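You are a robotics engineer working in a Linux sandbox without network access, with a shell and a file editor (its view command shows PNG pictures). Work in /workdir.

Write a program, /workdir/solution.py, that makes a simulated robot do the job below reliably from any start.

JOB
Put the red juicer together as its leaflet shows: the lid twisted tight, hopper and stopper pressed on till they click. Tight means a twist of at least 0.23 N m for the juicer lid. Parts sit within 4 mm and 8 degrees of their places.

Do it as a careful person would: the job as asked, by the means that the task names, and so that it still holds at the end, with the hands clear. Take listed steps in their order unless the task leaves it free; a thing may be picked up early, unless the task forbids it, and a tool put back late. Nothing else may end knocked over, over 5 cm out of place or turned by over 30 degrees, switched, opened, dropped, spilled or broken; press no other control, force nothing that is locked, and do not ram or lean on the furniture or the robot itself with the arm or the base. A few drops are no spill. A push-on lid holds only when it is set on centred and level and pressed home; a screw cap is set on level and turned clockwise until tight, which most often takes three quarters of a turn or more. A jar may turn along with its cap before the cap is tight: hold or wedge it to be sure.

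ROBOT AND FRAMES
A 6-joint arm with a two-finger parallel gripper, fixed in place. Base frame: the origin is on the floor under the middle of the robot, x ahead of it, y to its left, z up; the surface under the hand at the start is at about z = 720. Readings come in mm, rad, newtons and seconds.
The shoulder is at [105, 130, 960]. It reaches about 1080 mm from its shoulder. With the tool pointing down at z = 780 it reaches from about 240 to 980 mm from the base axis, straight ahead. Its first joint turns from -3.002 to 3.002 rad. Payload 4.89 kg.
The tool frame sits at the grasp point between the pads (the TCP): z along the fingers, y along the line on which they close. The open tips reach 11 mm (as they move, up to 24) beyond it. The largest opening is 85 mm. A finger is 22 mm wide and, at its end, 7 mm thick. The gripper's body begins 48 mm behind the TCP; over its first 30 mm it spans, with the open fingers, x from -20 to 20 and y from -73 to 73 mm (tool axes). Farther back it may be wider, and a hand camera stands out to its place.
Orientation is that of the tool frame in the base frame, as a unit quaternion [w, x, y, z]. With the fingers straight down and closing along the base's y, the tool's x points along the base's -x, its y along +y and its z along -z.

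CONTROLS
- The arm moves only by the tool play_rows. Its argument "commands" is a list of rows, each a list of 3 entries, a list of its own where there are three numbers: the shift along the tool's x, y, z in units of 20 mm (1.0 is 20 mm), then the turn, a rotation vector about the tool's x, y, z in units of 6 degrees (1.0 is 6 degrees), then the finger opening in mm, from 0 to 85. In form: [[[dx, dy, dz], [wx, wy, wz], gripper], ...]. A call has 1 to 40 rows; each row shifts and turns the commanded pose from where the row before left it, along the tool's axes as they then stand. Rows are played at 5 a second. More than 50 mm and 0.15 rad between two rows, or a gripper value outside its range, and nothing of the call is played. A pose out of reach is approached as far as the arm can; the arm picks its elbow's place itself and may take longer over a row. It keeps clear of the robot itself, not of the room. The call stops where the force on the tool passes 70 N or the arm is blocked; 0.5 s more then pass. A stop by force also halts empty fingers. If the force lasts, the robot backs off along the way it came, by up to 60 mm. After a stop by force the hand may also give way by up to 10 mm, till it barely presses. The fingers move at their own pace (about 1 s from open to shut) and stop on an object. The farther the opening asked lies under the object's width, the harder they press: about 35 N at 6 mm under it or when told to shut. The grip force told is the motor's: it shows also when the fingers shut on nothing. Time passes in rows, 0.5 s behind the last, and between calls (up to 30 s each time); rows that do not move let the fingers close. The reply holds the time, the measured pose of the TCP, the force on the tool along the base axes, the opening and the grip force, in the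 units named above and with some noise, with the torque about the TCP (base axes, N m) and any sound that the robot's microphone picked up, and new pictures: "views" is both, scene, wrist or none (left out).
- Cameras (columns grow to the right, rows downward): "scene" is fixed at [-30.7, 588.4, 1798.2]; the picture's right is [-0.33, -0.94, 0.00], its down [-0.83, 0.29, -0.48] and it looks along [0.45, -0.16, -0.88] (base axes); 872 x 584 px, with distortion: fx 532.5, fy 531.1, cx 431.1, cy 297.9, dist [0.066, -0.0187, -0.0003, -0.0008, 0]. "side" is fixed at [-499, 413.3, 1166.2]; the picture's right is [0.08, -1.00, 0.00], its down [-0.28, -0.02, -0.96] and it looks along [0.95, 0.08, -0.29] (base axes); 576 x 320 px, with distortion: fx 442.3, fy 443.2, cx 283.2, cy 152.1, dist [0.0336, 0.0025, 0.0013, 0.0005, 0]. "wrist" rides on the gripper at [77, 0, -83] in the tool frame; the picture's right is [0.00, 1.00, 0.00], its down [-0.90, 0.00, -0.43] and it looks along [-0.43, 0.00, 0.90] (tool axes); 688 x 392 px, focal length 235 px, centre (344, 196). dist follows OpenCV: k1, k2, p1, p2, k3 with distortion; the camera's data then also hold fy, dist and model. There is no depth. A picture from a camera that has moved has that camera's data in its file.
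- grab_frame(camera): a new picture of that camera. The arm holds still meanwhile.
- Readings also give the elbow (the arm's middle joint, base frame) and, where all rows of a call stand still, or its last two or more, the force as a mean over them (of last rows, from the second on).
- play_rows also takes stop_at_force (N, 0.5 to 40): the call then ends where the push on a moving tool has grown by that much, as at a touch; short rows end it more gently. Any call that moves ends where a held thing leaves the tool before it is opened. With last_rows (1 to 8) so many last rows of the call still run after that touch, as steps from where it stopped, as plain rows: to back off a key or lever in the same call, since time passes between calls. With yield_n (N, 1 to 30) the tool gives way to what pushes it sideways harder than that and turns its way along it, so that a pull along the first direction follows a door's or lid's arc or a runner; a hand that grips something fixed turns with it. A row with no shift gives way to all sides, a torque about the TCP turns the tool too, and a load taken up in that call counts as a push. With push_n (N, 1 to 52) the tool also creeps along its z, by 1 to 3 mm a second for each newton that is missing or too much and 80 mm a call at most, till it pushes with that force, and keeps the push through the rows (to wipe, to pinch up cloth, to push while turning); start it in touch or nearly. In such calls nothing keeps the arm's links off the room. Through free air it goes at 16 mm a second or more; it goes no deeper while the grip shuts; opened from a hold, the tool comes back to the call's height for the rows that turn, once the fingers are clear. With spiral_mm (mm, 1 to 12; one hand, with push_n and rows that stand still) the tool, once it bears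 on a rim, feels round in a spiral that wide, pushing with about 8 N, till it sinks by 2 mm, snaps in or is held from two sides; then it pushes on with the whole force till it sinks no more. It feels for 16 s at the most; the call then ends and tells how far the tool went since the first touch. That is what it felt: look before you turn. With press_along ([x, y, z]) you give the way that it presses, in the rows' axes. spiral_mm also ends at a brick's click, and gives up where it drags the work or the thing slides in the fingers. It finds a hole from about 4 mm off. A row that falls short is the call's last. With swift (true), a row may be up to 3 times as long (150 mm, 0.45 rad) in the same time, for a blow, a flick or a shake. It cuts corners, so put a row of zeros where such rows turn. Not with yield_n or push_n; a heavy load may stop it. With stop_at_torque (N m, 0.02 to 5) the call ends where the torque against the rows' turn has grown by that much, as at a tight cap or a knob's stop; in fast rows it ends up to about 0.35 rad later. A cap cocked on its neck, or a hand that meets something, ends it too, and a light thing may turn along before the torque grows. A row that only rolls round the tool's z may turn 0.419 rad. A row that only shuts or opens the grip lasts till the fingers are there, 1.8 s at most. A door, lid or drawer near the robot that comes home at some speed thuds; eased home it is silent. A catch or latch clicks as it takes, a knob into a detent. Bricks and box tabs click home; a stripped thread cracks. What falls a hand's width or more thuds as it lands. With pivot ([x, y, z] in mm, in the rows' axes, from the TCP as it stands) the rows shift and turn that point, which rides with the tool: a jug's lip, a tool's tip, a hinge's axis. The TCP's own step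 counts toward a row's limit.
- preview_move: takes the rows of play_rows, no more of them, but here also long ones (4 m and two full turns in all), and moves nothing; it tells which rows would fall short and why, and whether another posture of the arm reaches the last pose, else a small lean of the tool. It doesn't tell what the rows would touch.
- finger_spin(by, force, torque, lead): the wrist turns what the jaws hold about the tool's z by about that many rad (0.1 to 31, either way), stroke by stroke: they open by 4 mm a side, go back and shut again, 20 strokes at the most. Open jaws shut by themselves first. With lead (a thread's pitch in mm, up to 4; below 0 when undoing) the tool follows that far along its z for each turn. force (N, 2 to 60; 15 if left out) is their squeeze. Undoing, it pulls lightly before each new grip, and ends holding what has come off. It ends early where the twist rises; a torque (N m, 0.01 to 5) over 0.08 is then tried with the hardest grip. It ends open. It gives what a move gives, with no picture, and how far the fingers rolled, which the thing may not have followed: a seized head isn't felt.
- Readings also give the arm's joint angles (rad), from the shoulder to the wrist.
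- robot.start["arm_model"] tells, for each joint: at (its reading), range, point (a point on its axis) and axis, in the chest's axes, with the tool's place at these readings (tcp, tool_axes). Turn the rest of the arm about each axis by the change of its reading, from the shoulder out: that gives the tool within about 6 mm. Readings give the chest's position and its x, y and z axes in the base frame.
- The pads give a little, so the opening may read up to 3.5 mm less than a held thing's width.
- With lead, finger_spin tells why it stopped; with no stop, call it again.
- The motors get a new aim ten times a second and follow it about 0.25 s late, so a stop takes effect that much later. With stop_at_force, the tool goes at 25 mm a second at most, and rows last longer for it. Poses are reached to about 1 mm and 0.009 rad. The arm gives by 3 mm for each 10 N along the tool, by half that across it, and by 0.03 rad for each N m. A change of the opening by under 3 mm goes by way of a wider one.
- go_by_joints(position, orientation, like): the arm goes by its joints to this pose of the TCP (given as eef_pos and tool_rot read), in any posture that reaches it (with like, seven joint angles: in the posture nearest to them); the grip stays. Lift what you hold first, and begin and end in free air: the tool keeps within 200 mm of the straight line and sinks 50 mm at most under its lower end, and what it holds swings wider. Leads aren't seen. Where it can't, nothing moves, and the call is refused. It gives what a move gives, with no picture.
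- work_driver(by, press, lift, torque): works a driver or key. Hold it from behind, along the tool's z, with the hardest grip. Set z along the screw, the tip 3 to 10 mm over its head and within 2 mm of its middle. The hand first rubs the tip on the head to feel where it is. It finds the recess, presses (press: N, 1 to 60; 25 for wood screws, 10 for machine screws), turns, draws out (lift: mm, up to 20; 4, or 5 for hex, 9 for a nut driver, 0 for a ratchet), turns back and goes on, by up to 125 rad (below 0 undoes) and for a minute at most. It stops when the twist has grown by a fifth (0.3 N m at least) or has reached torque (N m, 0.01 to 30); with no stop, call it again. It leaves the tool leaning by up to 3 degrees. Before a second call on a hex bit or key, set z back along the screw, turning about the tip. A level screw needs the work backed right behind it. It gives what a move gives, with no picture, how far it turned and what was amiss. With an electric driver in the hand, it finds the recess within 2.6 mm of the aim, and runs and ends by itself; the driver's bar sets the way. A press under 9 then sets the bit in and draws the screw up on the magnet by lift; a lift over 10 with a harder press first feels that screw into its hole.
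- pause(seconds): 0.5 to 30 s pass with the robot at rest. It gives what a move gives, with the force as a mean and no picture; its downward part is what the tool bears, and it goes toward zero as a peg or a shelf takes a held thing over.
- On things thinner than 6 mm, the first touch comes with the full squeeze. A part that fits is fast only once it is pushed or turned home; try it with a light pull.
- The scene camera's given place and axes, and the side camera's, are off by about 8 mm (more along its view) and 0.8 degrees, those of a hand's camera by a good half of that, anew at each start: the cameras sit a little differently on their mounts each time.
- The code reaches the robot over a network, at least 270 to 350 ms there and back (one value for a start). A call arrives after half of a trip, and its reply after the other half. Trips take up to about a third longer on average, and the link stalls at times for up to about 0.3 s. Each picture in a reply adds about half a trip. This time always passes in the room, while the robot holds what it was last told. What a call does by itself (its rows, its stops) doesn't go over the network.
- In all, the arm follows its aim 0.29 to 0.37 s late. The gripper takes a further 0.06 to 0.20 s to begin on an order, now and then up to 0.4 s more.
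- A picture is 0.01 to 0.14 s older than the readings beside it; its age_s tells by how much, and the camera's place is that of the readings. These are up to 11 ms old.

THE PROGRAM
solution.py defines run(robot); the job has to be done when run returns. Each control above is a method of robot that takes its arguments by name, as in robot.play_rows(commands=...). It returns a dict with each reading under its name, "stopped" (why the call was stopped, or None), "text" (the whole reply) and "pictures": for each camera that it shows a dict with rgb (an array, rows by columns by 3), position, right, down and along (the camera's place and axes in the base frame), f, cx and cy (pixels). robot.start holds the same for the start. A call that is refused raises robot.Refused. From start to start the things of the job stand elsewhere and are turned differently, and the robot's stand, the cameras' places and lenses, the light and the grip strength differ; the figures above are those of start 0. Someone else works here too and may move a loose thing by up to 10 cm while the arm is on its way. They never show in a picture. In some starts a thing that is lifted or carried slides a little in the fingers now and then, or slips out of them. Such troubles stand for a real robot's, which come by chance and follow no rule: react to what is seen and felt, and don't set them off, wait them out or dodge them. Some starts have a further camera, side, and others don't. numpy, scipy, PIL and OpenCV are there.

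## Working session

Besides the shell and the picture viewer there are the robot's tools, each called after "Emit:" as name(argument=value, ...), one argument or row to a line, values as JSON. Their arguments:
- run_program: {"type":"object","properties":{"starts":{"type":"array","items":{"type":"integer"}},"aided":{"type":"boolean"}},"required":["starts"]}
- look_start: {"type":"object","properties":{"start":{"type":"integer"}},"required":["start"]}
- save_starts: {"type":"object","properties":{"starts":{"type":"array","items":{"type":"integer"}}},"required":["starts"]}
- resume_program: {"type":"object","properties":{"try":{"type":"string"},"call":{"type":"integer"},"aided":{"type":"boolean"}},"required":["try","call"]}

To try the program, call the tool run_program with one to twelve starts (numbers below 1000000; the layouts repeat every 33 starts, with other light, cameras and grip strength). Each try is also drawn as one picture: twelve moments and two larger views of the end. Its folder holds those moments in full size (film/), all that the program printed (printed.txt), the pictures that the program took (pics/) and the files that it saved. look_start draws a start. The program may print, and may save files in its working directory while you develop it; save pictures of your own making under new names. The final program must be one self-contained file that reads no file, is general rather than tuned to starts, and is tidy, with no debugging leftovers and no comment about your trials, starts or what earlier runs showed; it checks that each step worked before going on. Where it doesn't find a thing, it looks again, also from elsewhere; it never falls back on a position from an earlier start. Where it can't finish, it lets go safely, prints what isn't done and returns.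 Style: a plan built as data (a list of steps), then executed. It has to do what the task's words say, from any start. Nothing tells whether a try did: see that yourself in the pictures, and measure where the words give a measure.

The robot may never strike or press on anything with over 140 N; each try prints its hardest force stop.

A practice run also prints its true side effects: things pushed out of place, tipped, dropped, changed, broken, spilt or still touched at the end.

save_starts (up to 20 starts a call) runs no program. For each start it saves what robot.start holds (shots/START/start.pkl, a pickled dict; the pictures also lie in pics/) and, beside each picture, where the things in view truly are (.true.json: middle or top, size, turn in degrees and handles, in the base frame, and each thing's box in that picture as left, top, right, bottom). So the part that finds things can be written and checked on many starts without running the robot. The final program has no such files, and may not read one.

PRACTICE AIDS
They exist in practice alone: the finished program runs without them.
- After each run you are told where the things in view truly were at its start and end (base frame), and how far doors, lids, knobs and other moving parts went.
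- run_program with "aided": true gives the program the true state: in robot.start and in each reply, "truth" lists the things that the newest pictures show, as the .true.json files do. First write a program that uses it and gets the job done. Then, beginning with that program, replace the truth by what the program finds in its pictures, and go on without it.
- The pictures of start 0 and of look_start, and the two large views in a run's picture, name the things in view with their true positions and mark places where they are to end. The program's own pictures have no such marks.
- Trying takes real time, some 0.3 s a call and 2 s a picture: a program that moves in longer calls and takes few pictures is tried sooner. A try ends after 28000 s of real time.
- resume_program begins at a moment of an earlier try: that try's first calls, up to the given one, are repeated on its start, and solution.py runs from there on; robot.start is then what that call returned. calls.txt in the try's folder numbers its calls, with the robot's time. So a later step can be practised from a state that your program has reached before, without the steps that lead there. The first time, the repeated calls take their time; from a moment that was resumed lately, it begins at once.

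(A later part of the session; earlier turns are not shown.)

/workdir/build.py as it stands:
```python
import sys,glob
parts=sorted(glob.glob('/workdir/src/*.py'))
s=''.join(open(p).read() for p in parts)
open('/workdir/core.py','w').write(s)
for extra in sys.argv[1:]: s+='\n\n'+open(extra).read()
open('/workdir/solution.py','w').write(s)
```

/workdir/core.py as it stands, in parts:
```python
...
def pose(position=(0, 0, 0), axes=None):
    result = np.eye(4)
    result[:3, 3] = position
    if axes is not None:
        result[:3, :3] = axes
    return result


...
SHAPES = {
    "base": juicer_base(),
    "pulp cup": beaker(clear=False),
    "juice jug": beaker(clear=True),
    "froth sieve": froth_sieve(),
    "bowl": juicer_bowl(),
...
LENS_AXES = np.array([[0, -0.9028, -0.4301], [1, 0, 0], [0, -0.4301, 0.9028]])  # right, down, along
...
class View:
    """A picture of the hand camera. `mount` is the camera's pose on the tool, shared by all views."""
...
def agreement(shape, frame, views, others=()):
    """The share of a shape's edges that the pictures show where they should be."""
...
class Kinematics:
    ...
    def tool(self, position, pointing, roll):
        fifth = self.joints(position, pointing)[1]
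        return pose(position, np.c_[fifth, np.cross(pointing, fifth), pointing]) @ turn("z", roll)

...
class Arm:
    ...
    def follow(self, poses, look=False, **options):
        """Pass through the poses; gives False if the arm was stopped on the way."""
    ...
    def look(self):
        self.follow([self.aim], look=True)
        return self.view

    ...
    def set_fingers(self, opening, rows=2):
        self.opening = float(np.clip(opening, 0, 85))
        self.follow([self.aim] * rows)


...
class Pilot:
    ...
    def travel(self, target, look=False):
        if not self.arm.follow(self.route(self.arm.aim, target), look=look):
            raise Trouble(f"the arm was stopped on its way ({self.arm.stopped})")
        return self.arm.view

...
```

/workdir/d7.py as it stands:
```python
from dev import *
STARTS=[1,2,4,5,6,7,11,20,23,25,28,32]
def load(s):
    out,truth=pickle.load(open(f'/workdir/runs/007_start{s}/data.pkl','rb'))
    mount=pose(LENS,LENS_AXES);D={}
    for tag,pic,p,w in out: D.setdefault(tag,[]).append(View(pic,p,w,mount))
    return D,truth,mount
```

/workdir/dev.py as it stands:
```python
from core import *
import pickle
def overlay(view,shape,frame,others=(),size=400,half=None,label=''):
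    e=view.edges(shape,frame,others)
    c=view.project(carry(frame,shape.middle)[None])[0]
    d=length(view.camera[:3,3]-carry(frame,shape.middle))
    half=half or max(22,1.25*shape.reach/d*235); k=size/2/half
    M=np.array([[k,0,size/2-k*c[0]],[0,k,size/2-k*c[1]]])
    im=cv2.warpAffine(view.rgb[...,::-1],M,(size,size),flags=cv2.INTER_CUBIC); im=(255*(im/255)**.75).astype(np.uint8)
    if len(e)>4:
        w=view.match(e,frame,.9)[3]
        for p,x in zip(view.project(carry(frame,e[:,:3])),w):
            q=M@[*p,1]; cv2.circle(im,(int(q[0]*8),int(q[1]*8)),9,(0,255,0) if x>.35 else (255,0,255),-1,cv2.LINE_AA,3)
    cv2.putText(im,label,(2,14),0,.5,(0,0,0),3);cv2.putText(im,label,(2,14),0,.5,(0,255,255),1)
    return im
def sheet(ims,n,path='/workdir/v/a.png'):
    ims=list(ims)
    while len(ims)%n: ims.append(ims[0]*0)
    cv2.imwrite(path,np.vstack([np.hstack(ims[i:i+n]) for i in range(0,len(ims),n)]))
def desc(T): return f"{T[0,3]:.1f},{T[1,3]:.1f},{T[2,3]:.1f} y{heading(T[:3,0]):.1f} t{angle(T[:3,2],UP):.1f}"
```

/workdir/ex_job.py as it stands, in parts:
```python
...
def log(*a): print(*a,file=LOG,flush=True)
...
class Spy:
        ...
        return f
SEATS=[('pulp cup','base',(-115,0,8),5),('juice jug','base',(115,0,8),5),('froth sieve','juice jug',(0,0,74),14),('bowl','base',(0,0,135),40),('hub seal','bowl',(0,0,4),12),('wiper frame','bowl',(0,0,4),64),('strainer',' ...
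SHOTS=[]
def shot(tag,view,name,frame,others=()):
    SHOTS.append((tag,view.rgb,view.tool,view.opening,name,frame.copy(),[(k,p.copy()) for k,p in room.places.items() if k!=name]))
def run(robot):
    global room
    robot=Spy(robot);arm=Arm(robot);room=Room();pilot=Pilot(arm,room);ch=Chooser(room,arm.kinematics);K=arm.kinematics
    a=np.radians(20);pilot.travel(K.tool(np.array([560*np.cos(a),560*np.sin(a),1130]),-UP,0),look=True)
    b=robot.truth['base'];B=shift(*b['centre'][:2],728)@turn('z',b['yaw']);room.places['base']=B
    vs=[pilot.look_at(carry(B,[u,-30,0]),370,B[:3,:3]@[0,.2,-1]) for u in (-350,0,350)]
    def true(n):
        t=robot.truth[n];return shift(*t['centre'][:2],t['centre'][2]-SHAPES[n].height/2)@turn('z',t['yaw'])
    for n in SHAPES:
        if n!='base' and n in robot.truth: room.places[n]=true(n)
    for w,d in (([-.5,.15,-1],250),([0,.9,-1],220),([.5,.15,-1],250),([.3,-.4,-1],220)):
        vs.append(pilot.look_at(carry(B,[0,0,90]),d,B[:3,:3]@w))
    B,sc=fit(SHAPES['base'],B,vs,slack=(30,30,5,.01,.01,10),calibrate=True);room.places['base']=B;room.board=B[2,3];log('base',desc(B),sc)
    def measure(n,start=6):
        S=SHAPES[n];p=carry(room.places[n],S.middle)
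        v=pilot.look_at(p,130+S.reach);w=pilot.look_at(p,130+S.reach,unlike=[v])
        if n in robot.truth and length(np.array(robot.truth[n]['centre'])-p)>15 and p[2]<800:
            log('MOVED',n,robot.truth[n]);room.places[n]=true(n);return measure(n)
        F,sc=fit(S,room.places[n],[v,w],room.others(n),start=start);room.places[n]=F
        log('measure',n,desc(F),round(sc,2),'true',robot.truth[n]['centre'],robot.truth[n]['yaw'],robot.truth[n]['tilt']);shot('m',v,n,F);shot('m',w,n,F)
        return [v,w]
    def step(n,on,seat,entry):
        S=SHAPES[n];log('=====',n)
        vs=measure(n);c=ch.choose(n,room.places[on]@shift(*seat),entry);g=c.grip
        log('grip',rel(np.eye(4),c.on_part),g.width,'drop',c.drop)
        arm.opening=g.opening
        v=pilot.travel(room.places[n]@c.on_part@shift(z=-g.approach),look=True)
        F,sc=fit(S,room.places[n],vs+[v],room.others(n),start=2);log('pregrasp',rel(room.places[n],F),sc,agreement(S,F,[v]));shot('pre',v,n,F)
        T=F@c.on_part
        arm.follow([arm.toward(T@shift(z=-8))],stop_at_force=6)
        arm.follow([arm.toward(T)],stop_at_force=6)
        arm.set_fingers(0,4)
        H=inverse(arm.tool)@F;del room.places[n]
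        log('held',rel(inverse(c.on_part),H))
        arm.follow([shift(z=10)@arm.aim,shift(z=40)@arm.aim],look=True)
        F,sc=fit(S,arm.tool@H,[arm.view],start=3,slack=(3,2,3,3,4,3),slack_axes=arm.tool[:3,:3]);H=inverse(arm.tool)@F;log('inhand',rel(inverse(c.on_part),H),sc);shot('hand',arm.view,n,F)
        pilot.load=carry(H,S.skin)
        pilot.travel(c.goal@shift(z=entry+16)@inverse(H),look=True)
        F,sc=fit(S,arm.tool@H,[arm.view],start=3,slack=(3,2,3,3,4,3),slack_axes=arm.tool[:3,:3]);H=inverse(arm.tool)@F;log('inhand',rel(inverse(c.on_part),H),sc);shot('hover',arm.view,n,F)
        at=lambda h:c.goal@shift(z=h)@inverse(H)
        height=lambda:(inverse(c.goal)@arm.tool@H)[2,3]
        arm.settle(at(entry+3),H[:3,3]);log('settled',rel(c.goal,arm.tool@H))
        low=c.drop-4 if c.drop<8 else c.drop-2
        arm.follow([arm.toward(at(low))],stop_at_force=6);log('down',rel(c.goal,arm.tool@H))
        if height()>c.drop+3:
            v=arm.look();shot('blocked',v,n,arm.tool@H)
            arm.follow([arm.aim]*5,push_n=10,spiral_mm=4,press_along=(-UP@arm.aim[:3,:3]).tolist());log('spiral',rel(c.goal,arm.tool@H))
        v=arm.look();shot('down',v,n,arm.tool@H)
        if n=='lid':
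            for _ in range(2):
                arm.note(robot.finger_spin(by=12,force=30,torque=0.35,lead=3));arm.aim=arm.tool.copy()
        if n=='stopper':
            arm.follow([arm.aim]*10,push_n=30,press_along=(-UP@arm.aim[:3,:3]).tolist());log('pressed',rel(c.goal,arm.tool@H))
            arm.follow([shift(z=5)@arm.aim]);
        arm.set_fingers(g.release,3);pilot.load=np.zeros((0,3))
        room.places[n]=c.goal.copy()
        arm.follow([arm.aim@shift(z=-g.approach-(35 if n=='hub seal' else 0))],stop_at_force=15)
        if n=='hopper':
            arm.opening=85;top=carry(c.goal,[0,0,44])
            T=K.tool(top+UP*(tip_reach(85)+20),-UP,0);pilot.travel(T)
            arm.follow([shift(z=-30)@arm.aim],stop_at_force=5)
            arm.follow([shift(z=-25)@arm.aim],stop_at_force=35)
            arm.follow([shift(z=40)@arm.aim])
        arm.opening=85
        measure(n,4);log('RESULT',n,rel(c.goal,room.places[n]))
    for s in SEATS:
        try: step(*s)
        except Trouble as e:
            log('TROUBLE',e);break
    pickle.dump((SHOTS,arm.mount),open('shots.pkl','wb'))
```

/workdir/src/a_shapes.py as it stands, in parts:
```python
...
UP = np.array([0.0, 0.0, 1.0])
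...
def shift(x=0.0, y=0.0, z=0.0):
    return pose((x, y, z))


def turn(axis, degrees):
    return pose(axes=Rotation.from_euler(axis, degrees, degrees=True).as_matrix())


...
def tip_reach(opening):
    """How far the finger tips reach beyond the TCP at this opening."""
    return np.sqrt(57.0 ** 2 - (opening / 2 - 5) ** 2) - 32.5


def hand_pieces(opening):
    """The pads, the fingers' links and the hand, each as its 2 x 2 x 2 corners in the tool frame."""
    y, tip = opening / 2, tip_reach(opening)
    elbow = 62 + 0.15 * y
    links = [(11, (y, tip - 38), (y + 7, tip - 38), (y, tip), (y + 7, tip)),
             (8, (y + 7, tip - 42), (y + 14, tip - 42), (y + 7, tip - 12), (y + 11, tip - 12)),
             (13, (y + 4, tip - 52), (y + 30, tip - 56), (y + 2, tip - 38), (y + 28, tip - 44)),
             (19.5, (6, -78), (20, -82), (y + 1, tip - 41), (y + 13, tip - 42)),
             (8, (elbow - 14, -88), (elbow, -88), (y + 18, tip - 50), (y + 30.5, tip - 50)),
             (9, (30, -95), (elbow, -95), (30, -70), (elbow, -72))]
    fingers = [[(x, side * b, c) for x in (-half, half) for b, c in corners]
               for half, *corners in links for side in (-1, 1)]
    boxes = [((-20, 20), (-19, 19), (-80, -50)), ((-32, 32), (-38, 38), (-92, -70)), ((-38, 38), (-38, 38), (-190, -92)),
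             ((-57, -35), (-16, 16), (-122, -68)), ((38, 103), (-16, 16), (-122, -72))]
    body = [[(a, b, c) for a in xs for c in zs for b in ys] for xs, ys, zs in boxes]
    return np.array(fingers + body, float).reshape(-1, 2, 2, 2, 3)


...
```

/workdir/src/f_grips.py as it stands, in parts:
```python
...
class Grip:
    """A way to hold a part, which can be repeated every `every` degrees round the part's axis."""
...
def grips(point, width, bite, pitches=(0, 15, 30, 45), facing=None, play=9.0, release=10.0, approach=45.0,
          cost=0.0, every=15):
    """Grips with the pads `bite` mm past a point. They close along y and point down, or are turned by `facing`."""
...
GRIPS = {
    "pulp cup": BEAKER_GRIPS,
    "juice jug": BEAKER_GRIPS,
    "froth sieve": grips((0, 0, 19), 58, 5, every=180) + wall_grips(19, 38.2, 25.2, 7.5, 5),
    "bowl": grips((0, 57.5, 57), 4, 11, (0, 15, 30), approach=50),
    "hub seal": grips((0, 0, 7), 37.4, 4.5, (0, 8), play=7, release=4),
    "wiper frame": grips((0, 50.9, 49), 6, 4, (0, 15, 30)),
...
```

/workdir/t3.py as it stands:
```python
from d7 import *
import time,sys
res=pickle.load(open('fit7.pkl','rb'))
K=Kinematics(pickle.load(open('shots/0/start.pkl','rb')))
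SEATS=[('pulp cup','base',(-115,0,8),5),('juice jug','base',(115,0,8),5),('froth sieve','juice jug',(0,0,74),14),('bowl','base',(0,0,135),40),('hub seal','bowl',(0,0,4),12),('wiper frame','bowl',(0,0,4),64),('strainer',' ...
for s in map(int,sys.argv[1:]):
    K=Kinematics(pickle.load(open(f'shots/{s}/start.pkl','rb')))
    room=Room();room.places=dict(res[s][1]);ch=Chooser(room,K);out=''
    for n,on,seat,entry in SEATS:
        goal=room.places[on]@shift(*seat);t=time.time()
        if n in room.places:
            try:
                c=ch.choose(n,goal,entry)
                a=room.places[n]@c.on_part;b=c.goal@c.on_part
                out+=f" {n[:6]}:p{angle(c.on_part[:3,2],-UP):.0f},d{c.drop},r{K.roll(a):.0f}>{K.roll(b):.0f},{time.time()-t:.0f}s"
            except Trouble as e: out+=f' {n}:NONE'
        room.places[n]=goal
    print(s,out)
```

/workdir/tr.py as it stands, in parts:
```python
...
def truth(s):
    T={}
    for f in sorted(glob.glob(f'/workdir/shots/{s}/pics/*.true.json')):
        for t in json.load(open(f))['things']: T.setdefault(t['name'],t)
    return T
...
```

View /workdir/runs/009_start0/film.png

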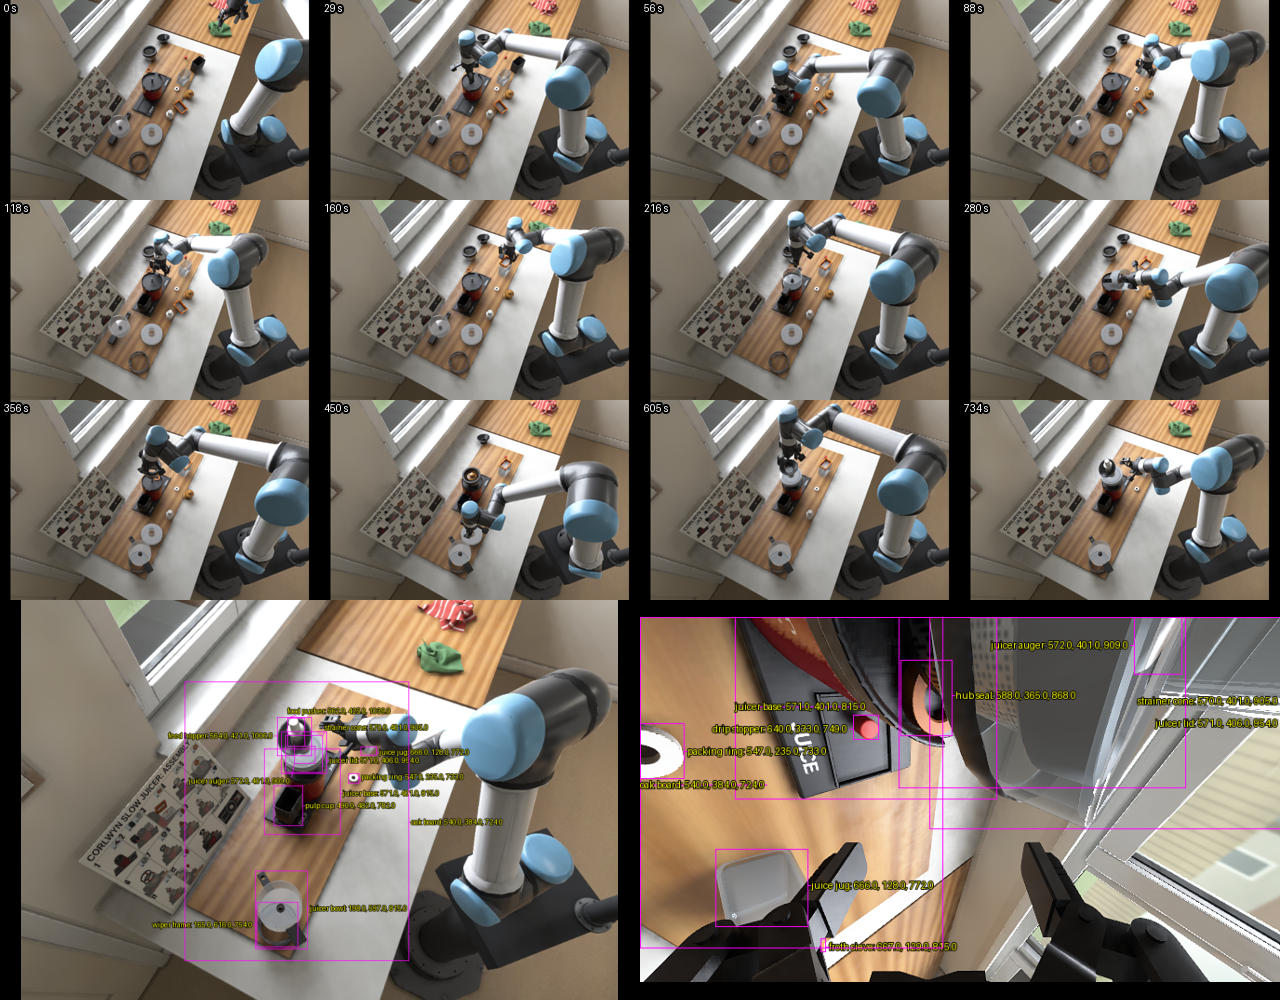

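```bash
cd /workdir && python3 - <<'EOF'
p='src/a_shapes.py';s=open(p).read()
s=s.replace("(8, (elbow - 14, -88), (elbow, -88), (y + 18, tip - 50), (y + 30.5, tip - 50)),","(13, (elbow - 14, -88), (elbow + 1, -88), (y + 18, tip - 50), (y + 32, tip - 50)),")
open(p,'w').write(s)
p='src/f_grips.py';s=open(p).read()
s=s.replace("grips((0, 0, 7), 37.4, 4.5, (0, 8), play=7, release=4),","grips((0, 0, 9), 37.4, 3.5, (0, 8), play=7, release=2.6),")
open(p,'w').write(s)
p='ex_job.py';s=open(p).read()
s=s.replace("(-115,0,8),5)","(-115,0,10),4)").replace("(115,0,8),5)","(115,0,10),4)").replace("(0,0,74),14","(0,0,76),12")
s=s.replace("    for s in SEATS:\n","    for s in SEATS[3:]:\n")
s=s.replace("""    b=robot.truth['base']""","""    if 'base' not in robot.truth: pilot.travel(K.tool(np.array([600,-50,1130]),-UP,0),look=True)
    b=robot.truth['base']""")
s=s.replace("""        arm.set_fingers(0,4)
""","""        v=arm.look();sc2=agreement(S,F,[v]);log('atgrasp',sc2);shot('at',v,n,F)
        if sc2<0.25:
            arm.follow([arm.aim@shift(z=-g.approach)]);arm.opening=85;return step(n,on,seat,entry)
        inside=n=='wiper frame' and INSIDE
        arm.set_fingers(85 if inside else 0,4)
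""")
s=s.replace("""        vs=measure(n);c=""","""        if n=='wiper frame' and INSIDE: GRIPS[n]=[Grip(shift(z=49)@turn('y',180)@shift(z=4-tip_reach(80)),60,66,66,45,0)]
        vs=measure(n);c=""")
s=s.replace("    def measure(n,start=6):","    INSIDE=b['yaw']<-60 or b['centre'][0]>620\n    def measure(n,start=6):")
s=s.replace("low=c.drop-4 if c.drop<8 else c.drop-2","low=c.drop-4 if c.drop<3 else c.drop-1\n        if n in('auger','lid','hopper','pusher'): low-=12")
s=s.replace("        arm.opening=85\n        measure(n,4)","        arm.follow([shift(z=20)@arm.aim]);arm.opening=85\n        measure(n,4)")
s=s.replace("-(35 if n=='hub seal' else 0)","-(15 if n=='hub seal' else 0)")
open(p,'w').write(s)
EOF
python3 build.py ex_job.py && python3 t3.py 1 6
```

```text
1  pulp c:p0,d0,r-32>94,0s juice :p0,d0,r-8>-104,0s froth :p0,d2,r-14>76,0s bowl:p0,d0,r-30>127,0s hub se:p0,d0,r-48>-5,2s wiper :p0,d21,r-0>-1,8s strain:p0,d2,r-0>6,3s auger:p0,d0,r-2>-5,0s lid:p0,d0,r-2>-5,0s hopper:p45,d0,r35>10,0s pusher:p0,d0,r-3>-5,0s stoppe:p36,d6,r-82>47,1s
6  pulp c:p0,d0,r-62>83,0s juice :p15,d0,r-24>-120,0s froth :p0,d2,r13>66,0s bowl:p0,d0,r3>-20,0s hub se:p0,d0,r6>-1,2s wiper :p0,d21,r4>3,8s strain:p30,d9,r1>-5,1s auger:p0,d0,r3>-1,0s lid:p0,d0,r-0>-1,0s hopper:p45,d0,r69>-6,0s pusher:p0,d0,r-14>-1,0s stoppe:p12,d2,r-6>-72,2s
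```

```bash
cd /workdir && python3 - <<'EOF'
p='ex_job.py';s=open(p).read()
s=s.replace("entry);g=c.grip\n","entry);g=c.grip\n        if n=='hub seal': c.drop=8\n")
open(p,'w').write(s)
EOF
python3 build.py ex_job.py && python3 -c "import solution"
```

```text
(no output)
```

Emit:
run_program(
  starts=[0,6,1],
  aided=true,
)

```text
start 0: the program ran to its end; ended at 567 s after 183 calls; force stops 0; side effects: none; picture: runs/010_start0/film.png
truly, at the start (base frame, mm): juice jug middle [598.0, 168.0, 772.0], turned 120.0 degrees; pulp cup middle [664.0, 32.0, 772.0], turned -67.0 degrees; froth sieve middle [409.0, 267.0, 738.0], turned 20.0 degrees; juicer bowl middle [400.0, 665.0, 762.0], turned -45.0 degrees; hub seal middle [762.0, 366.0, 733.0], turned 41.0 degrees; wiper frame middle [165.0, 616.0, 754.0], turned -132.0 degrees; strainer cone middle [877.0, 317.0, 762.0], turned 128.0 degrees; juicer auger middle [470.0, 181.0, 758.0], turned 127.0 degrees; food pusher middle [368.0, 358.0, 772.0], turned -3.0 degrees; juicer lid middle [293.0, 500.0, 770.0], turned 73.0 degrees; feed hopper middle [999.0, 165.0, 747.0], turned 130.0 degrees; drip stopper middle [780.0, 69.0, 739.0], turned 14.0 degrees
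truly, at the end (base frame, mm): juice jug middle [598.0, 168.0, 772.0], turned 120.0 degrees; pulp cup middle [664.0, 32.0, 772.0], turned -67.0 degrees; froth sieve middle [408.0, 267.0, 738.0], turned 20.0 degrees; juicer bowl middle [573.0, 400.0, 897.0], turned -44.0 degrees; wiper frame middle [573.0, 401.0, 894.0], turned -179.0 degrees; strainer cone middle [572.0, 402.0, 905.0], turned 134.0 degrees; juicer auger middle [571.0, 402.0, 912.0], turned 135.0 degrees; food pusher middle [571.0, 401.0, 1003.0], turned -50.0 degrees; juicer lid middle [572.0, 401.0, 962.0], turned -30.0 degrees; feed hopper middle [572.0, 401.0, 1012.0], turned 165.0 degrees; drip stopper middle [641.0, 335.0, 886.0], turned 136.0 degrees; juicer base middle [571.0, 402.0, 815.0], turned -45.0 degrees; packing ring middle [547.0, 236.0, 733.0], turned 135.0 degrees; oak board middle [540.0, 384.0, 724.0], turned -45.0 degrees

start 6: the program ran to its end; ended at 567 s after 183 calls; force stops 0; side effects: none; picture: runs/010_start6/film.png
truly, at the start (base frame, mm): juice jug middle [822.0, 474.0, 772.0], turned -134.0 degrees; pulp cup middle [914.0, 86.0, 772.0], turned -122.0 degrees; froth sieve middle [750.0, 89.0, 739.0], turned 163.0 degrees; juicer bowl middle [470.0, 736.0, 762.0], turned -45.0 degrees; hub seal middle [510.0, 184.0, 725.0], turned -90.0 degrees; wiper frame middle [255.0, 728.0, 754.0], turned -55.0 degrees; strainer cone middle [964.0, 356.0, 764.0], turned -100.0 degrees; juicer auger middle [518.0, 282.0, 759.0], turned 14.0 degrees; food pusher middle [511.0, 436.0, 772.0], turned -54.0 degrees; juicer lid middle [346.0, 516.0, 770.0], turned 68.0 degrees; feed hopper middle [1063.0, 219.0, 748.0], turned -2.0 degrees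; drip stopper middle [446.0, 351.0, 731.0], turned -29.0 degrees; packing ring middle [617.0, 306.0, 733.0], turned 135.0 degrees; juicer base middle [642.0, 472.0, 815.0], turned -45.0 degrees; oak board middle [610.0, 455.0, 724.0], turned -45.0 degrees
truly, at the end (base frame, mm): juice jug middle [822.0, 474.0, 772.0], turned -134.0 degrees; pulp cup middle [914.0, 86.0, 772.0], turned -122.0 degrees; froth sieve middle [749.0, 89.0, 739.0], turned 163.0 degrees; juicer bowl middle [644.0, 470.0, 897.0], turned -44.0 degrees; hub seal middle [642.0, 472.0, 873.0], turned -58.0 degrees; wiper frame middle [642.0, 470.0, 894.0], turned -90.0 degrees; strainer cone middle [642.0, 471.0, 905.0], turned -71.0 degrees; juicer auger middle [642.0, 473.0, 912.0], turned 15.0 degrees; food pusher middle [642.0, 471.0, 1003.0], turned -81.0 degrees; juicer lid middle [642.0, 472.0, 961.0], turned -37.0 degrees; feed hopper middle [642.0, 472.0, 1012.0], turned -42.0 degrees; drip stopper middle [711.0, 405.0, 886.0], turned 29.0 degrees; juicer base middle [642.0, 472.0, 815.0], turned -45.0 degrees; oak board middle [610.0, 455.0, 724.0], turned -45.0 degrees; packing ring middle [617.0, 306.0, 733.0], turned 135.0 degrees

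start 1: the program crashed; ended at 4 s after 2 calls; force stops 0; side effects: none; picture: runs/010_start1/film.png
truly, at the start (base frame, mm): juice jug middle [610.0, 198.0, 770.0], turned -168.0 degrees; pulp cup middle [800.0, 293.0, 772.0], turned -137.0 degrees; froth sieve middle [384.0, 419.0, 736.0], turned -129.0 degrees; juicer bowl middle [344.0, 841.0, 762.0], turned 140.0 degrees; hub seal middle [700.0, 591.0, 733.0], turned -9.0 degrees; wiper frame middle [92.0, 803.0, 754.0], turned -23.0 degrees; strainer cone middle [721.0, 390.0, 765.0], turned 161.0 degrees; juicer auger middle [275.0, 532.0, 759.0], turned -91.0 degrees; food pusher middle [437.0, 283.0, 764.0], turned -8.0 degrees; juicer lid middle [243.0, 691.0, 770.0], turned 140.0 degrees; feed hopper middle [948.0, 371.0, 747.0], turned -115.0 degrees; drip stopper middle [525.0, 733.0, 739.0], turned 32.0 degrees
truly, at the end (base frame, mm): juice jug middle [610.0, 198.0, 770.0], turned -168.0 degrees; pulp cup middle [800.0, 293.0, 772.0], turned -137.0 degrees; froth sieve middle [384.0, 419.0, 736.0], turned -129.0 degrees; juicer bowl middle [344.0, 841.0, 762.0], turned 140.0 degrees; hub seal middle [700.0, 591.0, 733.0], turned -9.0 degrees; wiper frame middle [92.0, 803.0, 754.0], turned -23.0 degrees; strainer cone middle [721.0, 390.0, 765.0], turned 161.0 degrees; juicer auger middle [275.0, 532.0, 759.0], turned -91.0 degrees; food pusher middle [437.0, 283.0, 764.0], turned -8.0 degrees; juicer lid middle [243.0, 691.0, 770.0], turned 140.0 degrees; feed hopper middle [948.0, 371.0, 747.0], turned -115.0 degrees; drip stopper middle [525.0, 733.0, 739.0], turned 32.0 degrees
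Traceback (most recent call last):
  File "solution.py", line 866, in run
    b=robot.truth['base'];B=shift(*b['centre'][:2],728)@turn('z',b['yaw']);room.places['base']=B
      ~~~~~~~~~~~^^^^^^^^
KeyError: 'base'
```

```bash
cd /workdir; cat > lg.sh <<'EOF'
#!/bin/bash
# lg.sh run from to
sed -n "/^===== $2/,/^===== $3/p" runs/$1/log.txt | sed -e 's/the force on the tool changed by as much as was asked/FORCE/' -e 's/; the commanded pose.*got//' -e 's/; the commanded pose is now the measured one//' -e "s/{'stop_at_force': /{/" -e 's/\([0-9]\.[0-9][0-9]\)[0-9]\{4,\}/\1/g' | cut -c1-${W:-330}
EOF
chmod +x lg.sh; ./lg.sh 010_start0 lid zzz | grep -vE '^  #[0-9]+ play[0-9]+P '
```

```text
===== lid
measure lid 293.4,499.8,725.5 y75.7 t0.3 0.58 true [293.0, 500.0, 770.0] 73.0 0
grip [-0.0, 0.0, 79.6] r[46.6, 173.9, -0.0] 46 drop 0
pregrasp [-0.2, -0.0, 0.1] r[0.1, 0.0, -0.2] 0.59 0.59
  #100 play1 {6} [294.6, 500.7, 814.4] F[-0.3, 0.2, 1.0] T[0.01, 0.02, 0.0] w64.5 g0.1
  #101 play1 {6} [292.5, 499.8, 804.4] F[-0.1, 0.1, -0.2] T[-0.01, 0.01, -0.02] w64.5 g0.1
atgrasp 0.51
  #103 play4  [292.6, 499.7, 804.7] F[0.1, -0.6, 0.3] T[0.01, 0.01, 0.0] w45.4 g33.9
held [-0.0, -1.0, 0.6] r[0.1, 0.3, 0.1]
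inhand [0.8, -0.8, 1.2] r[-0.1, 0.0, 0.1] 0.66
inhand [0.7, -0.8, 1.5] r[-0.3, 0.0, 0.1] 0.68
  #106 play2 {6} [569.8, 403.3, 1010.3] F[-0.7, -0.4, -0.7] T[0.0, 0.01, -0.02] w45.4 g34.5
  #107 play2 {6} [571.6, 401.6, 1010.2] F[-0.2, 0.0, -1.0] T[0.02, 0.01, -0.03] w45.4 g34.5
  #108 play2 {6} [570.4, 402.0, 1010.4] F[0.4, -0.3, -1.4] T[0.01, 0.05, 0.03] w45.4 g34.4
settled [0.1, 0.0, 16.6] r[-0.2, -0.4, 0.1]
  #109 play1 {6} [570.8, 401.7, 997.2] F[0.2, 0.1, -1.8] T[0.14, 0.05, -0.05] w45.4 g34.4 stopped in row 1: FORCE
down [-0.1, 0.1, 3.4] r[0.2, -0.2, -0.0]
  #111 play5 {'push_n': 10, 'spiral_mm': 4, 'press_along': [-0.0, 0.0, 1.0]} [570.1, 403.4, 997.6] F[-1.2, -6.7, 7.8] T[-0.07, 0.18, -0.02] w45.4 g34.0 the tool went since the first touch: [-0.8, 2.0, 0.4]
spiral [0.5, 1.0, 3.9] r[-0.3, 0.2, 0.9]
  #113 fing0 {'by': 12, 'force': 30, 'torque': 0.35, 'lead': 3} [570.8, 403.5, 994.1] F[-0.8, 0.1, -0.9] T[0.02, -0.02, -0.03] w67.2 g0.0 fingers rolled: 1.484 strokes: 3 stopped: the twist at the wrist rose to the torque asked for
  #114 fing0 {'by': 12, 'force': 30, 'torque': 0.35, 'lead': 3} [571.2, 403.3, 994.4] F[-0.5, 0.8, 0.3] T[0.01, -0.02, -0.04] w68.8 g0.1 fingers rolled: 0.087 strokes: 2 stopped: the twist at the wrist rose to the torque asked for
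  #115 play3  [571.2, 403.4, 994.4] F[0.8, 0.1, 0.3] T[0.02, -0.01, 0.03] w56.0 g0.1
  #116 play2 {15} [571.8, 403.9, 1044.5] F[0.2, 0.0, -0.5] T[-0.02, -0.04, 0.02] w56.0 g0.1
  #117 play1  [572.7, 403.6, 1065.6] F[0.1, 0.3, -0.2] T[0.02, 0.04, 0.0] w56.0 g0.0
measure lid 571.0,402.0,916.8 y58.8 t0.2 0.61 true [571.0, 402.0, 962.0] -30.0 0
RESULT lid [-0.1, 1.0, 1.1] r[0.7, -0.4, -1.2]
===== hopper
measure hopper 995.3,163.8,723.8 y129.5 t11.7 0.77 true [999.0, 165.0, 747.0] 130.0 12
grip [-14.0, 52.1, 48.9] r[134.1, 17.6, 7.3] 4 drop 0
pregrasp [0.1, -0.0, 0.1] r[-0.0, 0.0, -0.0] 0.69 0.50
  #123 play1 {6} [972.5, 117.0, 789.0] F[0.2, -0.1, 0.8] T[0.01, -0.02, 0.03] w21.9 g0.0
  #124 play1 {6} [973.6, 122.8, 780.1] F[-0.5, 0.4, -0.1] T[0.0, 0.02, -0.03] w21.9 g0.0
atgrasp 0.43
  #126 play4  [973.3, 122.8, 779.9] F[1.2, 0.9, 1.4] T[0.0, -0.02, 0.0] w5.1 g32.0
held [-0.9, -1.2, 0.9] r[-0.4, -0.2, -0.1]
inhand [-0.3, -1.3, 1.8] r[-2.7, -0.1, -0.2] 0.68
inhand [-0.2, -1.3, 1.3] r[-2.2, -0.1, -0.2] 0.58
  #129 play2 {6} [570.0, 348.8, 1055.3] F[-0.1, -0.4, -0.3] T[-0.03, -0.02, 0.01] w5.1 g31.9
settled [0.0, 0.1, 17.8] r[0.0, 0.4, 0.0]
  #130 play1 {6} [570.3, 349.8, 1037.9] F[-1.4, 2.5, 1.0] T[0.02, 0.03, -0.02] w5.1 g32.2 heard: snap stopped in row 1: FORCE
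down [0.4, -1.4, 0.9] r[-0.5, 0.1, 0.2]
  #132 play3  [570.7, 349.6, 1038.0] F[-0.5, -0.3, -0.3] T[0.0, 0.03, 0.01] w14.1 g0.0
  #133 play1 {15} [572.3, 317.4, 1070.2] F[-0.1, -0.3, 0.1] T[0.0, -0.01, -0.01] w14.1 g0.0
  #134 play11  [574.3, 401.3, 1060.9] F[0.5, 0.2, -0.3] T[0.0, 0.03, 0.0] w84.9 g0.0
  #135 play1 {5} [573.7, 401.4, 1044.9] F[-0.1, -0.1, 0.4] T[0.03, -0.01, 0.03] w85.4 g0.4 stopped in row 1: FORCE
  #136 play1 {35} [573.7, 401.5, 1044.8] F[-0.8, -0.6, 3.7] T[0.06, 0.02, -0.02] w85.4 g0.4 stopped in row 1: FORCE
  #137 play1  [573.6, 401.5, 1083.4] F[0.9, -0.7, 0.7] T[0.0, -0.02, 0.01] w85.4 g0.1
  #138 play1  [572.6, 401.8, 1103.7] F[0.7, 0.1, 0.2] T[-0.01, 0.03, 0.02] w84.8 g0.0
measure hopper 571.2,401.4,988.8 y163.8 t0.3 0.79 true [572.0, 402.0, 1012.0] 165.0 0
RESULT hopper [-0.1, 0.6, 1.0] r[0.0, -0.1, 0.0]
===== pusher
MOVED pusher {'name': 'food pusher', 'centre': [451.0, 364.0, 772.0], 'size': [45.0, 45.0, 88.0], 'yaw': -18.0, 'tilt': 0, 'foot_top_z': [728.0, 816.0]}
measure pusher 451.0,364.2,726.6 y-15.5 t0.1 0.65 true [451.0, 364.0, 772.0] -18.0 0
grip [-0.0, -0.0, 89.9] r[-109.6, 142.8, 0.0] 26 drop 0
pregrasp [0.1, -0.1, -0.2] r[-0.0, 0.1, 1.6] 0.63 0.56
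  #146 play1 {6} [450.4, 368.1, 823.5] F[-0.2, -0.4, 0.1] T[-0.01, 0.01, 0.02] w44.2 g0.1
  #147 play1 {6} [451.3, 362.8, 817.5] F[-0.4, 0.7, -0.3] T[-0.03, -0.02, 0.02] w44.2 g0.0
atgrasp 0.52
  #149 play4  [451.1, 362.8, 817.6] F[0.2, 0.1, 0.6] T[0.01, 0.0, -0.01] w25.7 g34.7
held [-0.4, 0.7, -1.2] r[-0.2, -0.0, 0.4]
inhand [-0.5, 0.4, -1.0] r[-0.0, 0.9, 0.4] 0.54
inhand [-0.3, 0.8, -0.9] r[0.2, 0.5, 0.4] 0.49
  #152 play2 {6} [572.2, 403.2, 1103.5] F[0.5, -0.3, -1.3] T[-0.02, -0.03, -0.03] w25.7 g34.8
  #153 play2 {6} [570.4, 401.6, 1102.2] F[0.6, 0.2, -0.7] T[-0.05, -0.02, 0.02] w25.7 g34.9
settled [-0.6, 0.2, 55.5] r[0.4, 0.1, -0.2]
  #154 play2 {6} [570.3, 401.1, 1048.5] F[0.5, 0.9, 0.4] T[0.0, -0.04, -0.02] w25.7 g34.5 stopped in row 2: FORCE
down [0.0, -0.5, 1.8] r[0.1, 0.0, -0.2]
  #156 play3  [570.4, 401.1, 1048.6] F[-0.3, -0.1, -0.3] T[0.01, 0.05, 0.0] w36.1 g0.0
  #157 play2 {15} [570.7, 399.8, 1099.3] F[0.1, -0.2, -0.6] T[0.01, 0.05, 0.01] w36.1 g0.0
  #158 play1  [570.9, 399.6, 1119.8] F[0.2, 0.0, 0.4] T[-0.01, 0.0, -0.02] w36.1 g0.0
measure pusher 570.5,401.1,957.9 y-51.5 t0.2 0.66 true [571.0, 401.0, 1003.0] -50.0 0
RESULT pusher [-0.2, -0.6, 2.2] r[0.0, -0.0, -5.2]
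===== stopper
measure stopper 779.1,68.6,726.4 y14.5 t2.8 0.66 true [780.0, 69.0, 739.0] 14.0 0
grip [-2.8, 2.8, 37.9] r[64.6, 155.9, -6.8] 18.6 drop 2
pregrasp [0.2, -0.4, 0.0] r[-1.4, -0.8, -1.3] 0.67 0.58
  #164 play1 {6} [774.8, 71.5, 772.3] F[-0.6, -0.1, 0.3] T[0.02, -0.02, 0.01] w33.0 g0.0
  #165 play1 {6} [777.2, 72.0, 764.4] F[0.0, 0.6, 0.0] T[0.03, 0.0, 0.01] w33.0 g0.0
atgrasp 0.53
  #167 play4  [777.1, 72.0, 764.6] F[0.0, -0.2, 0.5] T[-0.02, -0.02, 0.0] w18.8 g35.0
held [-0.5, -1.1, -0.3] r[-0.1, 0.2, 0.1]
inhand [0.8, -1.3, -0.7] r[-0.9, 0.5, 0.1] 0.47
inhand [0.4, -0.9, -0.8] r[0.3, 1.1, 0.1] 0.34
  #170 play2 {6} [640.8, 326.7, 924.1] F[-1.0, -0.3, -0.8] T[0.02, -0.02, -0.01] w18.8 g35.1
  #171 play2 {6} [640.5, 328.0, 922.6] F[0.4, 0.5, 0.3] T[0.0, 0.0, -0.01] w18.8 g34.6
  #172 play2 {6} [640.6, 327.9, 922.6] F[0.4, -0.1, -0.8] T[0.01, 0.0, 0.0] w18.8 g35.2
settled [0.5, -0.4, 12.2] r[0.3, 0.1, 0.1]
  #173 play1 {6} [640.2, 327.4, 919.5] F[-0.1, -0.1, 0.7] T[0.02, 0.01, 0.01] w18.8 g35.1 stopped in row 1: FORCE
down [0.5, 0.2, 9.1] r[0.1, -0.0, 0.2]
  #175 play5 {'push_n': 10, 'spiral_mm': 4, 'press_along': [0.21, -0.01, 0.98]} [640.0, 329.4, 910.4] F[-2.3, 1.8, 3.5] T[-0.06, -0.12, 0.04] w18.8 g34.4 the tool went since the first touch: [0.0, 2.2, -8.9] heard: snap stopped in row 5: it sank and bears again, or is held from two sides
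spiral [2.4, -1.1, 0.1] r[0.1, -0.4, 0.2]
  #177 play10 {'push_n': 30, 'press_along': [0.22, -0.01, 0.98]} [642.4, 328.2, 904.8] F[-2.5, -1.4, 29.9] T[0.14, 0.3, 0.02] w18.9 g34.9
pressed [0.1, -2.4, -5.5] r[-0.4, -0.6, 0.1]
  #178 play1  [642.3, 328.3, 905.0] F[-0.2, -1.9, 18.5] T[0.09, 0.13, 0.03] w18.9 g34.8
  #179 play3  [640.9, 329.8, 908.7] F[0.7, 0.1, 0.0] T[-0.01, 0.01, 0.01] w26.5 g0.0
  #180 play1 {15} [640.7, 320.9, 937.2] F[-0.4, -0.1, -1.2] T[0.0, -0.02, 0.01] w26.5 g0.0
  #181 play1  [641.6, 320.6, 956.5] F[-0.6, -1.1, -0.5] T[-0.01, 0.0, 0.04] w26.5 g0.0
measure stopper 640.7,334.9,873.5 y138.1 t1.7 0.63 true [641.0, 335.0, 886.0] 136.0 0
RESULT stopper [1.9, -1.8, 1.8] r[1.2, 0.3, 3.1]
```

```bash
cd /workdir && ./lg.sh 010_start6 'hub seal' strainer | grep -vE '^  #[0-9]+ play[0-9]+P ' | tail -42; grep -E 'RESULT|heard|MOVED|spiral|^down|atgrasp' runs/010_start6/log.txt | cut -c1-260; grep -E 'RESULT|^down' runs/010_start0/log.txt | head -10
```

```text
===== hub seal
measure hub seal 510.4,183.9,719.2 y-90.0 t0.6 0.62 true [510.0, 184.0, 725.0] -90.0 0
grip [-0.0, -0.0, 28.3] r[-127.3, 127.3, 0.0] 37.4 drop 8
pregrasp [-0.1, 0.1, -0.1] r[1.6, 0.2, 0.0] 0.65 0.64
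  #30 play1 {6} [509.6, 183.3, 756.0] F[0.1, 0.8, -0.5] T[0.01, 0.02, -0.01] w52.0 g0.0
  #31 play1 {6} [509.5, 184.4, 747.7] F[0.3, 0.5, -0.2] T[0.02, 0.01, -0.04] w52.0 g0.0
atgrasp 0.54
  #33 play4  [509.4, 184.5, 747.8] F[-0.6, 0.5, 0.1] T[-0.01, 0.01, 0.01] w38.1 g33.8
held [0.9, 0.1, -0.3] r[-0.2, -0.0, -0.2]
inhand [-0.1, 0.7, -0.3] r[0.4, -0.2, -0.2] 0.55
inhand [0.2, 0.5, 0.0] r[0.6, -0.6, -0.2] 0.54
  #36 play2 {6} [642.1, 471.7, 909.6] F[0.0, -1.0, 0.5] T[0.0, -0.03, 0.03] w38.1 g34.2
settled [0.2, 0.3, 14.8] r[-0.1, -0.2, -0.1]
  #37 play1 {6} [642.1, 471.7, 902.2] F[0.2, 0.4, -0.1] T[0.0, 0.02, 0.0] w38.1 g33.4
down [-0.0, 0.4, 7.4] r[0.3, 0.2, -0.1]
  #39 play3  [642.1, 471.8, 902.4] F[0.3, 0.5, 1.4] T[0.03, 0.02, 0.0] w39.7 g0.0
  #40 play2 {15} [641.5, 471.6, 961.9] F[0.6, -0.4, -0.1] T[-0.01, 0.05, 0.0] w39.7 g0.0
  #41 play1  [641.4, 471.6, 981.1] F[0.1, 0.5, 0.1] T[0.01, 0.01, -0.02] w39.7 g0.1
measure hub seal 641.5,471.5,867.6 y-59.7 t0.1 0.55 true [641.0, 472.0, 873.0] -59.0 0
RESULT hub seal [-0.2, -0.5, 1.0] r[-0.1, 0.4, -0.0]
===== wiper frame
measure wiper frame 254.5,728.2,727.6 y-55.0 t0.1 0.64 true [255.0, 728.0, 754.0] -55.0 0
grip [0.0, -0.0, 57.5] r[-155.9, 90.0, 0.0] 60 drop 0
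pregrasp [-0.0, -0.1, -0.0] r[-0.0, 0.1, -0.0] 0.62 0.56
  #47 play1 {6} [255.5, 728.7, 792.8] F[-0.2, -0.4, 0.4] T[-0.02, 0.01, 0.0] w66.1 g0.1
  #48 play1 {6} [254.2, 728.2, 785.4] F[1.0, 0.3, 0.4] T[0.03, 0.03, -0.01] w66.1 g0.0
atgrasp 0.54
  #50 play4  [254.1, 728.1, 786.4] F[0.0, 0.3, 1.5] T[-0.02, -0.02, -0.02] w85.2 g0.0
held [0.3, 0.5, -1.4] r[0.1, -0.1, 0.2]
inhand [-0.1, 0.6, -1.2] r[0.1, -0.1, 0.2] 0.57
inhand [-0.2, 0.4, -1.1] r[-0.2, 0.1, 0.2] 0.55
  #53 play2 {6} [640.2, 471.5, 992.5] F[0.1, -1.0, 0.4] T[0.0, -0.04, -0.01] w84.8 g0.0
  #54 play2 {6} [640.4, 472.4, 992.3] F[-0.2, -0.1, 0.3] T[-0.02, 0.0, -0.02] w84.8 g0.0
settled [-0.5, -0.3, 67.1] r[0.1, 0.2, -0.1]
  #55 play2 {6} [641.3, 470.7, 926.4] F[-0.6, 1.5, 1.7] T[0.15, 0.11, 0.0] w85.2 g0.0 stopped in row 2: FORCE
down [0.7, 0.2, 1.2] r[0.1, 0.4, -0.1]
  #57 play3  [641.5, 470.1, 924.9] F[0.7, -0.1, 0.5] T[-0.02, 0.01, 0.01] w66.7 g0.1
  #58 play1 {15} [640.8, 471.3, 969.9] F[-0.1, -0.2, 0.3] T[0.01, -0.02, 0.0] w66.7 g0.0
  #59 play1  [641.3, 470.7, 990.6] F[-0.7, 0.1, 0.3] T[0.02, -0.01, 0.02] w66.7 g0.0
measure wiper frame 642.2,470.2,867.2 y-89.7 t0.1 0.61 true [642.0, 470.0, 894.0] -91.0 0
RESULT wiper frame [1.4, 0.2, 0.6] r[-0.2, 0.2, 0.0]
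===== strainer
atgrasp 0.5911281637067279
down [0.1, 0.0, -0.1] r[-0.0, -0.1, 0.4]
RESULT bowl [0.4, 0.0, -1.0] r[0.0, -0.4, 0.3]
atgrasp 0.5442677383012923
down [-0.0, 0.4, 7.4] r[0.3, 0.2, -0.1]
RESULT hub seal [-0.2, -0.5, 1.0] r[-0.1, 0.4, -0.0]
atgrasp 0.5470129210484339
down [0.7, 0.2, 1.2] r[0.1, 0.4, -0.1]
RESULT wiper frame [1.4, 0.2, 0.6] r[-0.2, 0.2, 0.0]
atgrasp 0.4862841365321179
down [2.1, -0.9, 7.0] r[0.2, -0.3, -0.0]
RESULT strainer [1.0, -0.3, 1.8] r[0.2, 0.1, 1.8]
atgrasp 0.4868406867643192
down [-0.4, 0.4, 13.2] r[0.3, -0.3, -0.0]
  #91 play5 {'push_n': 10, 'spiral_mm': 4, 'press_along': [0.0, 0.01, 1.0]} [640.2, 474.3, 956.3] F[4.8, -4.6, 5.4] T[-0.19, -0.21, 0.02] w25.2 g33.9 the tool went since the first touch: [-1.2, 2.5, -0.2]
spiral [-0.4, -0.2, 13.1] r[-1.9, -0.2, -2.7]
RESULT auger [0.5, -0.1, 12.8] r[-0.0, -0.6, -8.7]
atgrasp 0.6334051738187234
down [0.2, -0.2, 4.2] r[0.2, -0.1, -0.4]
  #111 play5 {'push_n': 10, 'spiral_mm': 4, 'press_along': [-0.01, 0.0, 1.0]} [642.8, 472.4, 1000.2] F[2.5, 2.1, 7.5] T[0.14, 0.21, -0.09] w45.8 g33.1 the tool went since the first touch: [0.5, -0.2, -0.2]
spiral [-0.0, -0.6, 4.0] r[0.1, 0.1, 0.9]
RESULT lid [0.3, 0.9, 2.2] r[0.5, 0.3, 0.3]
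atgrasp 0.5839096065256753
  #133 play1 {'stop_at_force': 6} [602.6, 510.6, 1039.4] F[0.8, 1.3, -0.8] T[0.08, -0.01, 0.08] w4.8 g31.2 heard: snap stopped in row 1: the force on the tool changed by as much as was asked; the commanded pose now lies on the row's line, as far along as the t
down [0.2, -0.3, 0.0] r[0.2, -0.3, -0.2]
RESULT hopper [-0.1, -0.1, 0.4] r[0.5, 0.2, -0.0]
atgrasp 0.5045411947664411
down [0.3, -0.9, 2.6] r[0.1, 0.1, -0.2]
RESULT pusher [0.5, -0.7, 2.2] r[-0.0, -0.3, -7.6]
atgrasp 0.5426762090238444
down [0.4, -0.7, 10.4] r[-0.0, -0.0, -0.2]
  #175 play5 {'push_n': 10, 'spiral_mm': 4, 'press_along': [0.21, -0.01, 0.98]} [709.4, 401.9, 911.8] F[0.7, 1.3, 1.3] T[-0.02, -0.05, -0.02] w18.2 g33.8 the tool went since the first touch: [-2.1, 2.3, -8.9] heard: snap stopped in row 5: it sank and bears aga
spiral [-0.6, 3.1, 1.4] r[0.2, 0.3, -0.3]
RESULT stopper [1.9, 2.2, 4.1] r[-1.4, 0.8, -0.5]
down [0.2, 0.8, -0.3] r[-0.2, 0.1, 0.1]
RESULT bowl [0.7, 0.5, -0.3] r[-0.3, -0.6, -0.1]
down [1.1, -0.5, 6.7] r[0.3, -0.3, 0.0]
RESULT hub seal [0.7, -0.3, 1.0] r[-2.2, -1.5, 0.0]
down [1.7, -0.9, 19.7] r[-0.1, -0.1, 0.1]
RESULT wiper frame [-0.5, 0.2, -0.2] r[-0.9, -0.0, -0.0]
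down [-2.0, 0.1, 7.0] r[0.2, 0.2, -0.1]
RESULT strainer [0.3, -0.8, 1.2] r[-0.4, -0.3, -1.2]
down [0.3, 0.1, 31.3] r[-0.1, -0.1, -0.2]
RESULT auger [0.6, -0.1, 11.9] r[-0.9, -0.6, -3.7]
```

```bash
cd /workdir && grep -h -B3 -A1 'fing0' runs/010_start6/log.txt | cut -c1-260; grep -h -E 'measure lid|measure bowl' runs/010_start6/log.txt; grep -c thud runs/010_start0/log.txt; ls v | head -50; ls runs/010_start0/pics | tail -5; cat > shots.py <<'EOF'
from dev import *
import sys
S,mount=pickle.load(open(f'runs/{sys.argv[1]}/shots.pkl','rb'));ims=[]
for tag,rgb,tool,op,name,F,others in S:
    if any(k==name or k==f'{name}:{tag}' for k in sys.argv[2].split(',')):
        A=tool[:3,:3]@LENS_AXES
        v=View(dict(rgb=rgb,right=A[:,0],down=A[:,1],along=A[:,2],f=235.2,cx=344,cy=196),tool[:3,3],op,mount)
        ims.append(overlay(v,SHAPES[name],F,[(SHAPES[k],p) for k,p in others],size=int(sys.argv[3]),label=f'{name} {tag}'))
sheet(ims,int(sys.argv[4]))
EOF
python3 shots.py 010_start0 lid 330 5
```

```text
  #111 play5 {'push_n': 10, 'spiral_mm': 4, 'press_along': [-0.01, 0.0, 1.0]} [642.8, 472.4, 1000.2] F[2.5, 2.1, 7.5] T[0.14, 0.21, -0.09] w45.8 g33.1 the tool went since the first touch: [0.5, -0.2, -0.2]
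spiral [-0.0, -0.6, 4.0] r[0.1, 0.1, 0.9]
  #112 play2P  [642.8, 472.4, 1000.2] F[2.1, 1.8, 7.2] T[0.13, 0.14, -0.01] w45.8 g33.0
  #113 fing0 {'by': 12, 'force': 30, 'torque': 0.35, 'lead': 3} [642.8, 472.0, 996.7] F[0.5, 0.0, -0.2] T[0.01, -0.04, 0.01] w68.4 g0.0 fingers rolled: 2.077 strokes: 3 stopped: the twist at the wrist rose to the torque asked for
  #114 fing0 {'by': 12, 'force': 30, 'torque': 0.35, 'lead': 3} [642.9, 472.0, 996.7] F[0.7, -0.4, 0.2] T[-0.02, 0.01, -0.02] w65.6 g0.1 fingers rolled: 0.017 strokes: 2 stopped: the twist at the wrist rose to the torque asked for
  #115 play3  [642.9, 472.0, 996.8] F[0.2, -0.2, 0.4] T[0.0, -0.06, -0.04] w55.6 g0.0
measure bowl 468.8,737.3,728.2 y-44.8 t0.2 0.66 true [470.0, 736.0, 762.0] -45.0 0
measure bowl 642.1,471.6,862.5 y-44.7 t0.4 0.64 true [643.0, 470.0, 897.0] -45.0 0
measure lid 346.3,515.7,727.9 y63.9 t0.5 0.68 true [346.0, 516.0, 770.0] 68.0 0
measure lid 641.4,472.7,918.7 y45.6 t0.3 0.67 true [641.0, 473.0, 961.0] -38.0 0
0
a.png
b.png
c.png
d.png
l0.png
l1.png
l2.png
m0.png
m1.png
m2.png
m3.png
m4.png
217_wrist.png
224_wrist.json
224_wrist.png
225_wrist.json
225_wrist.png
```

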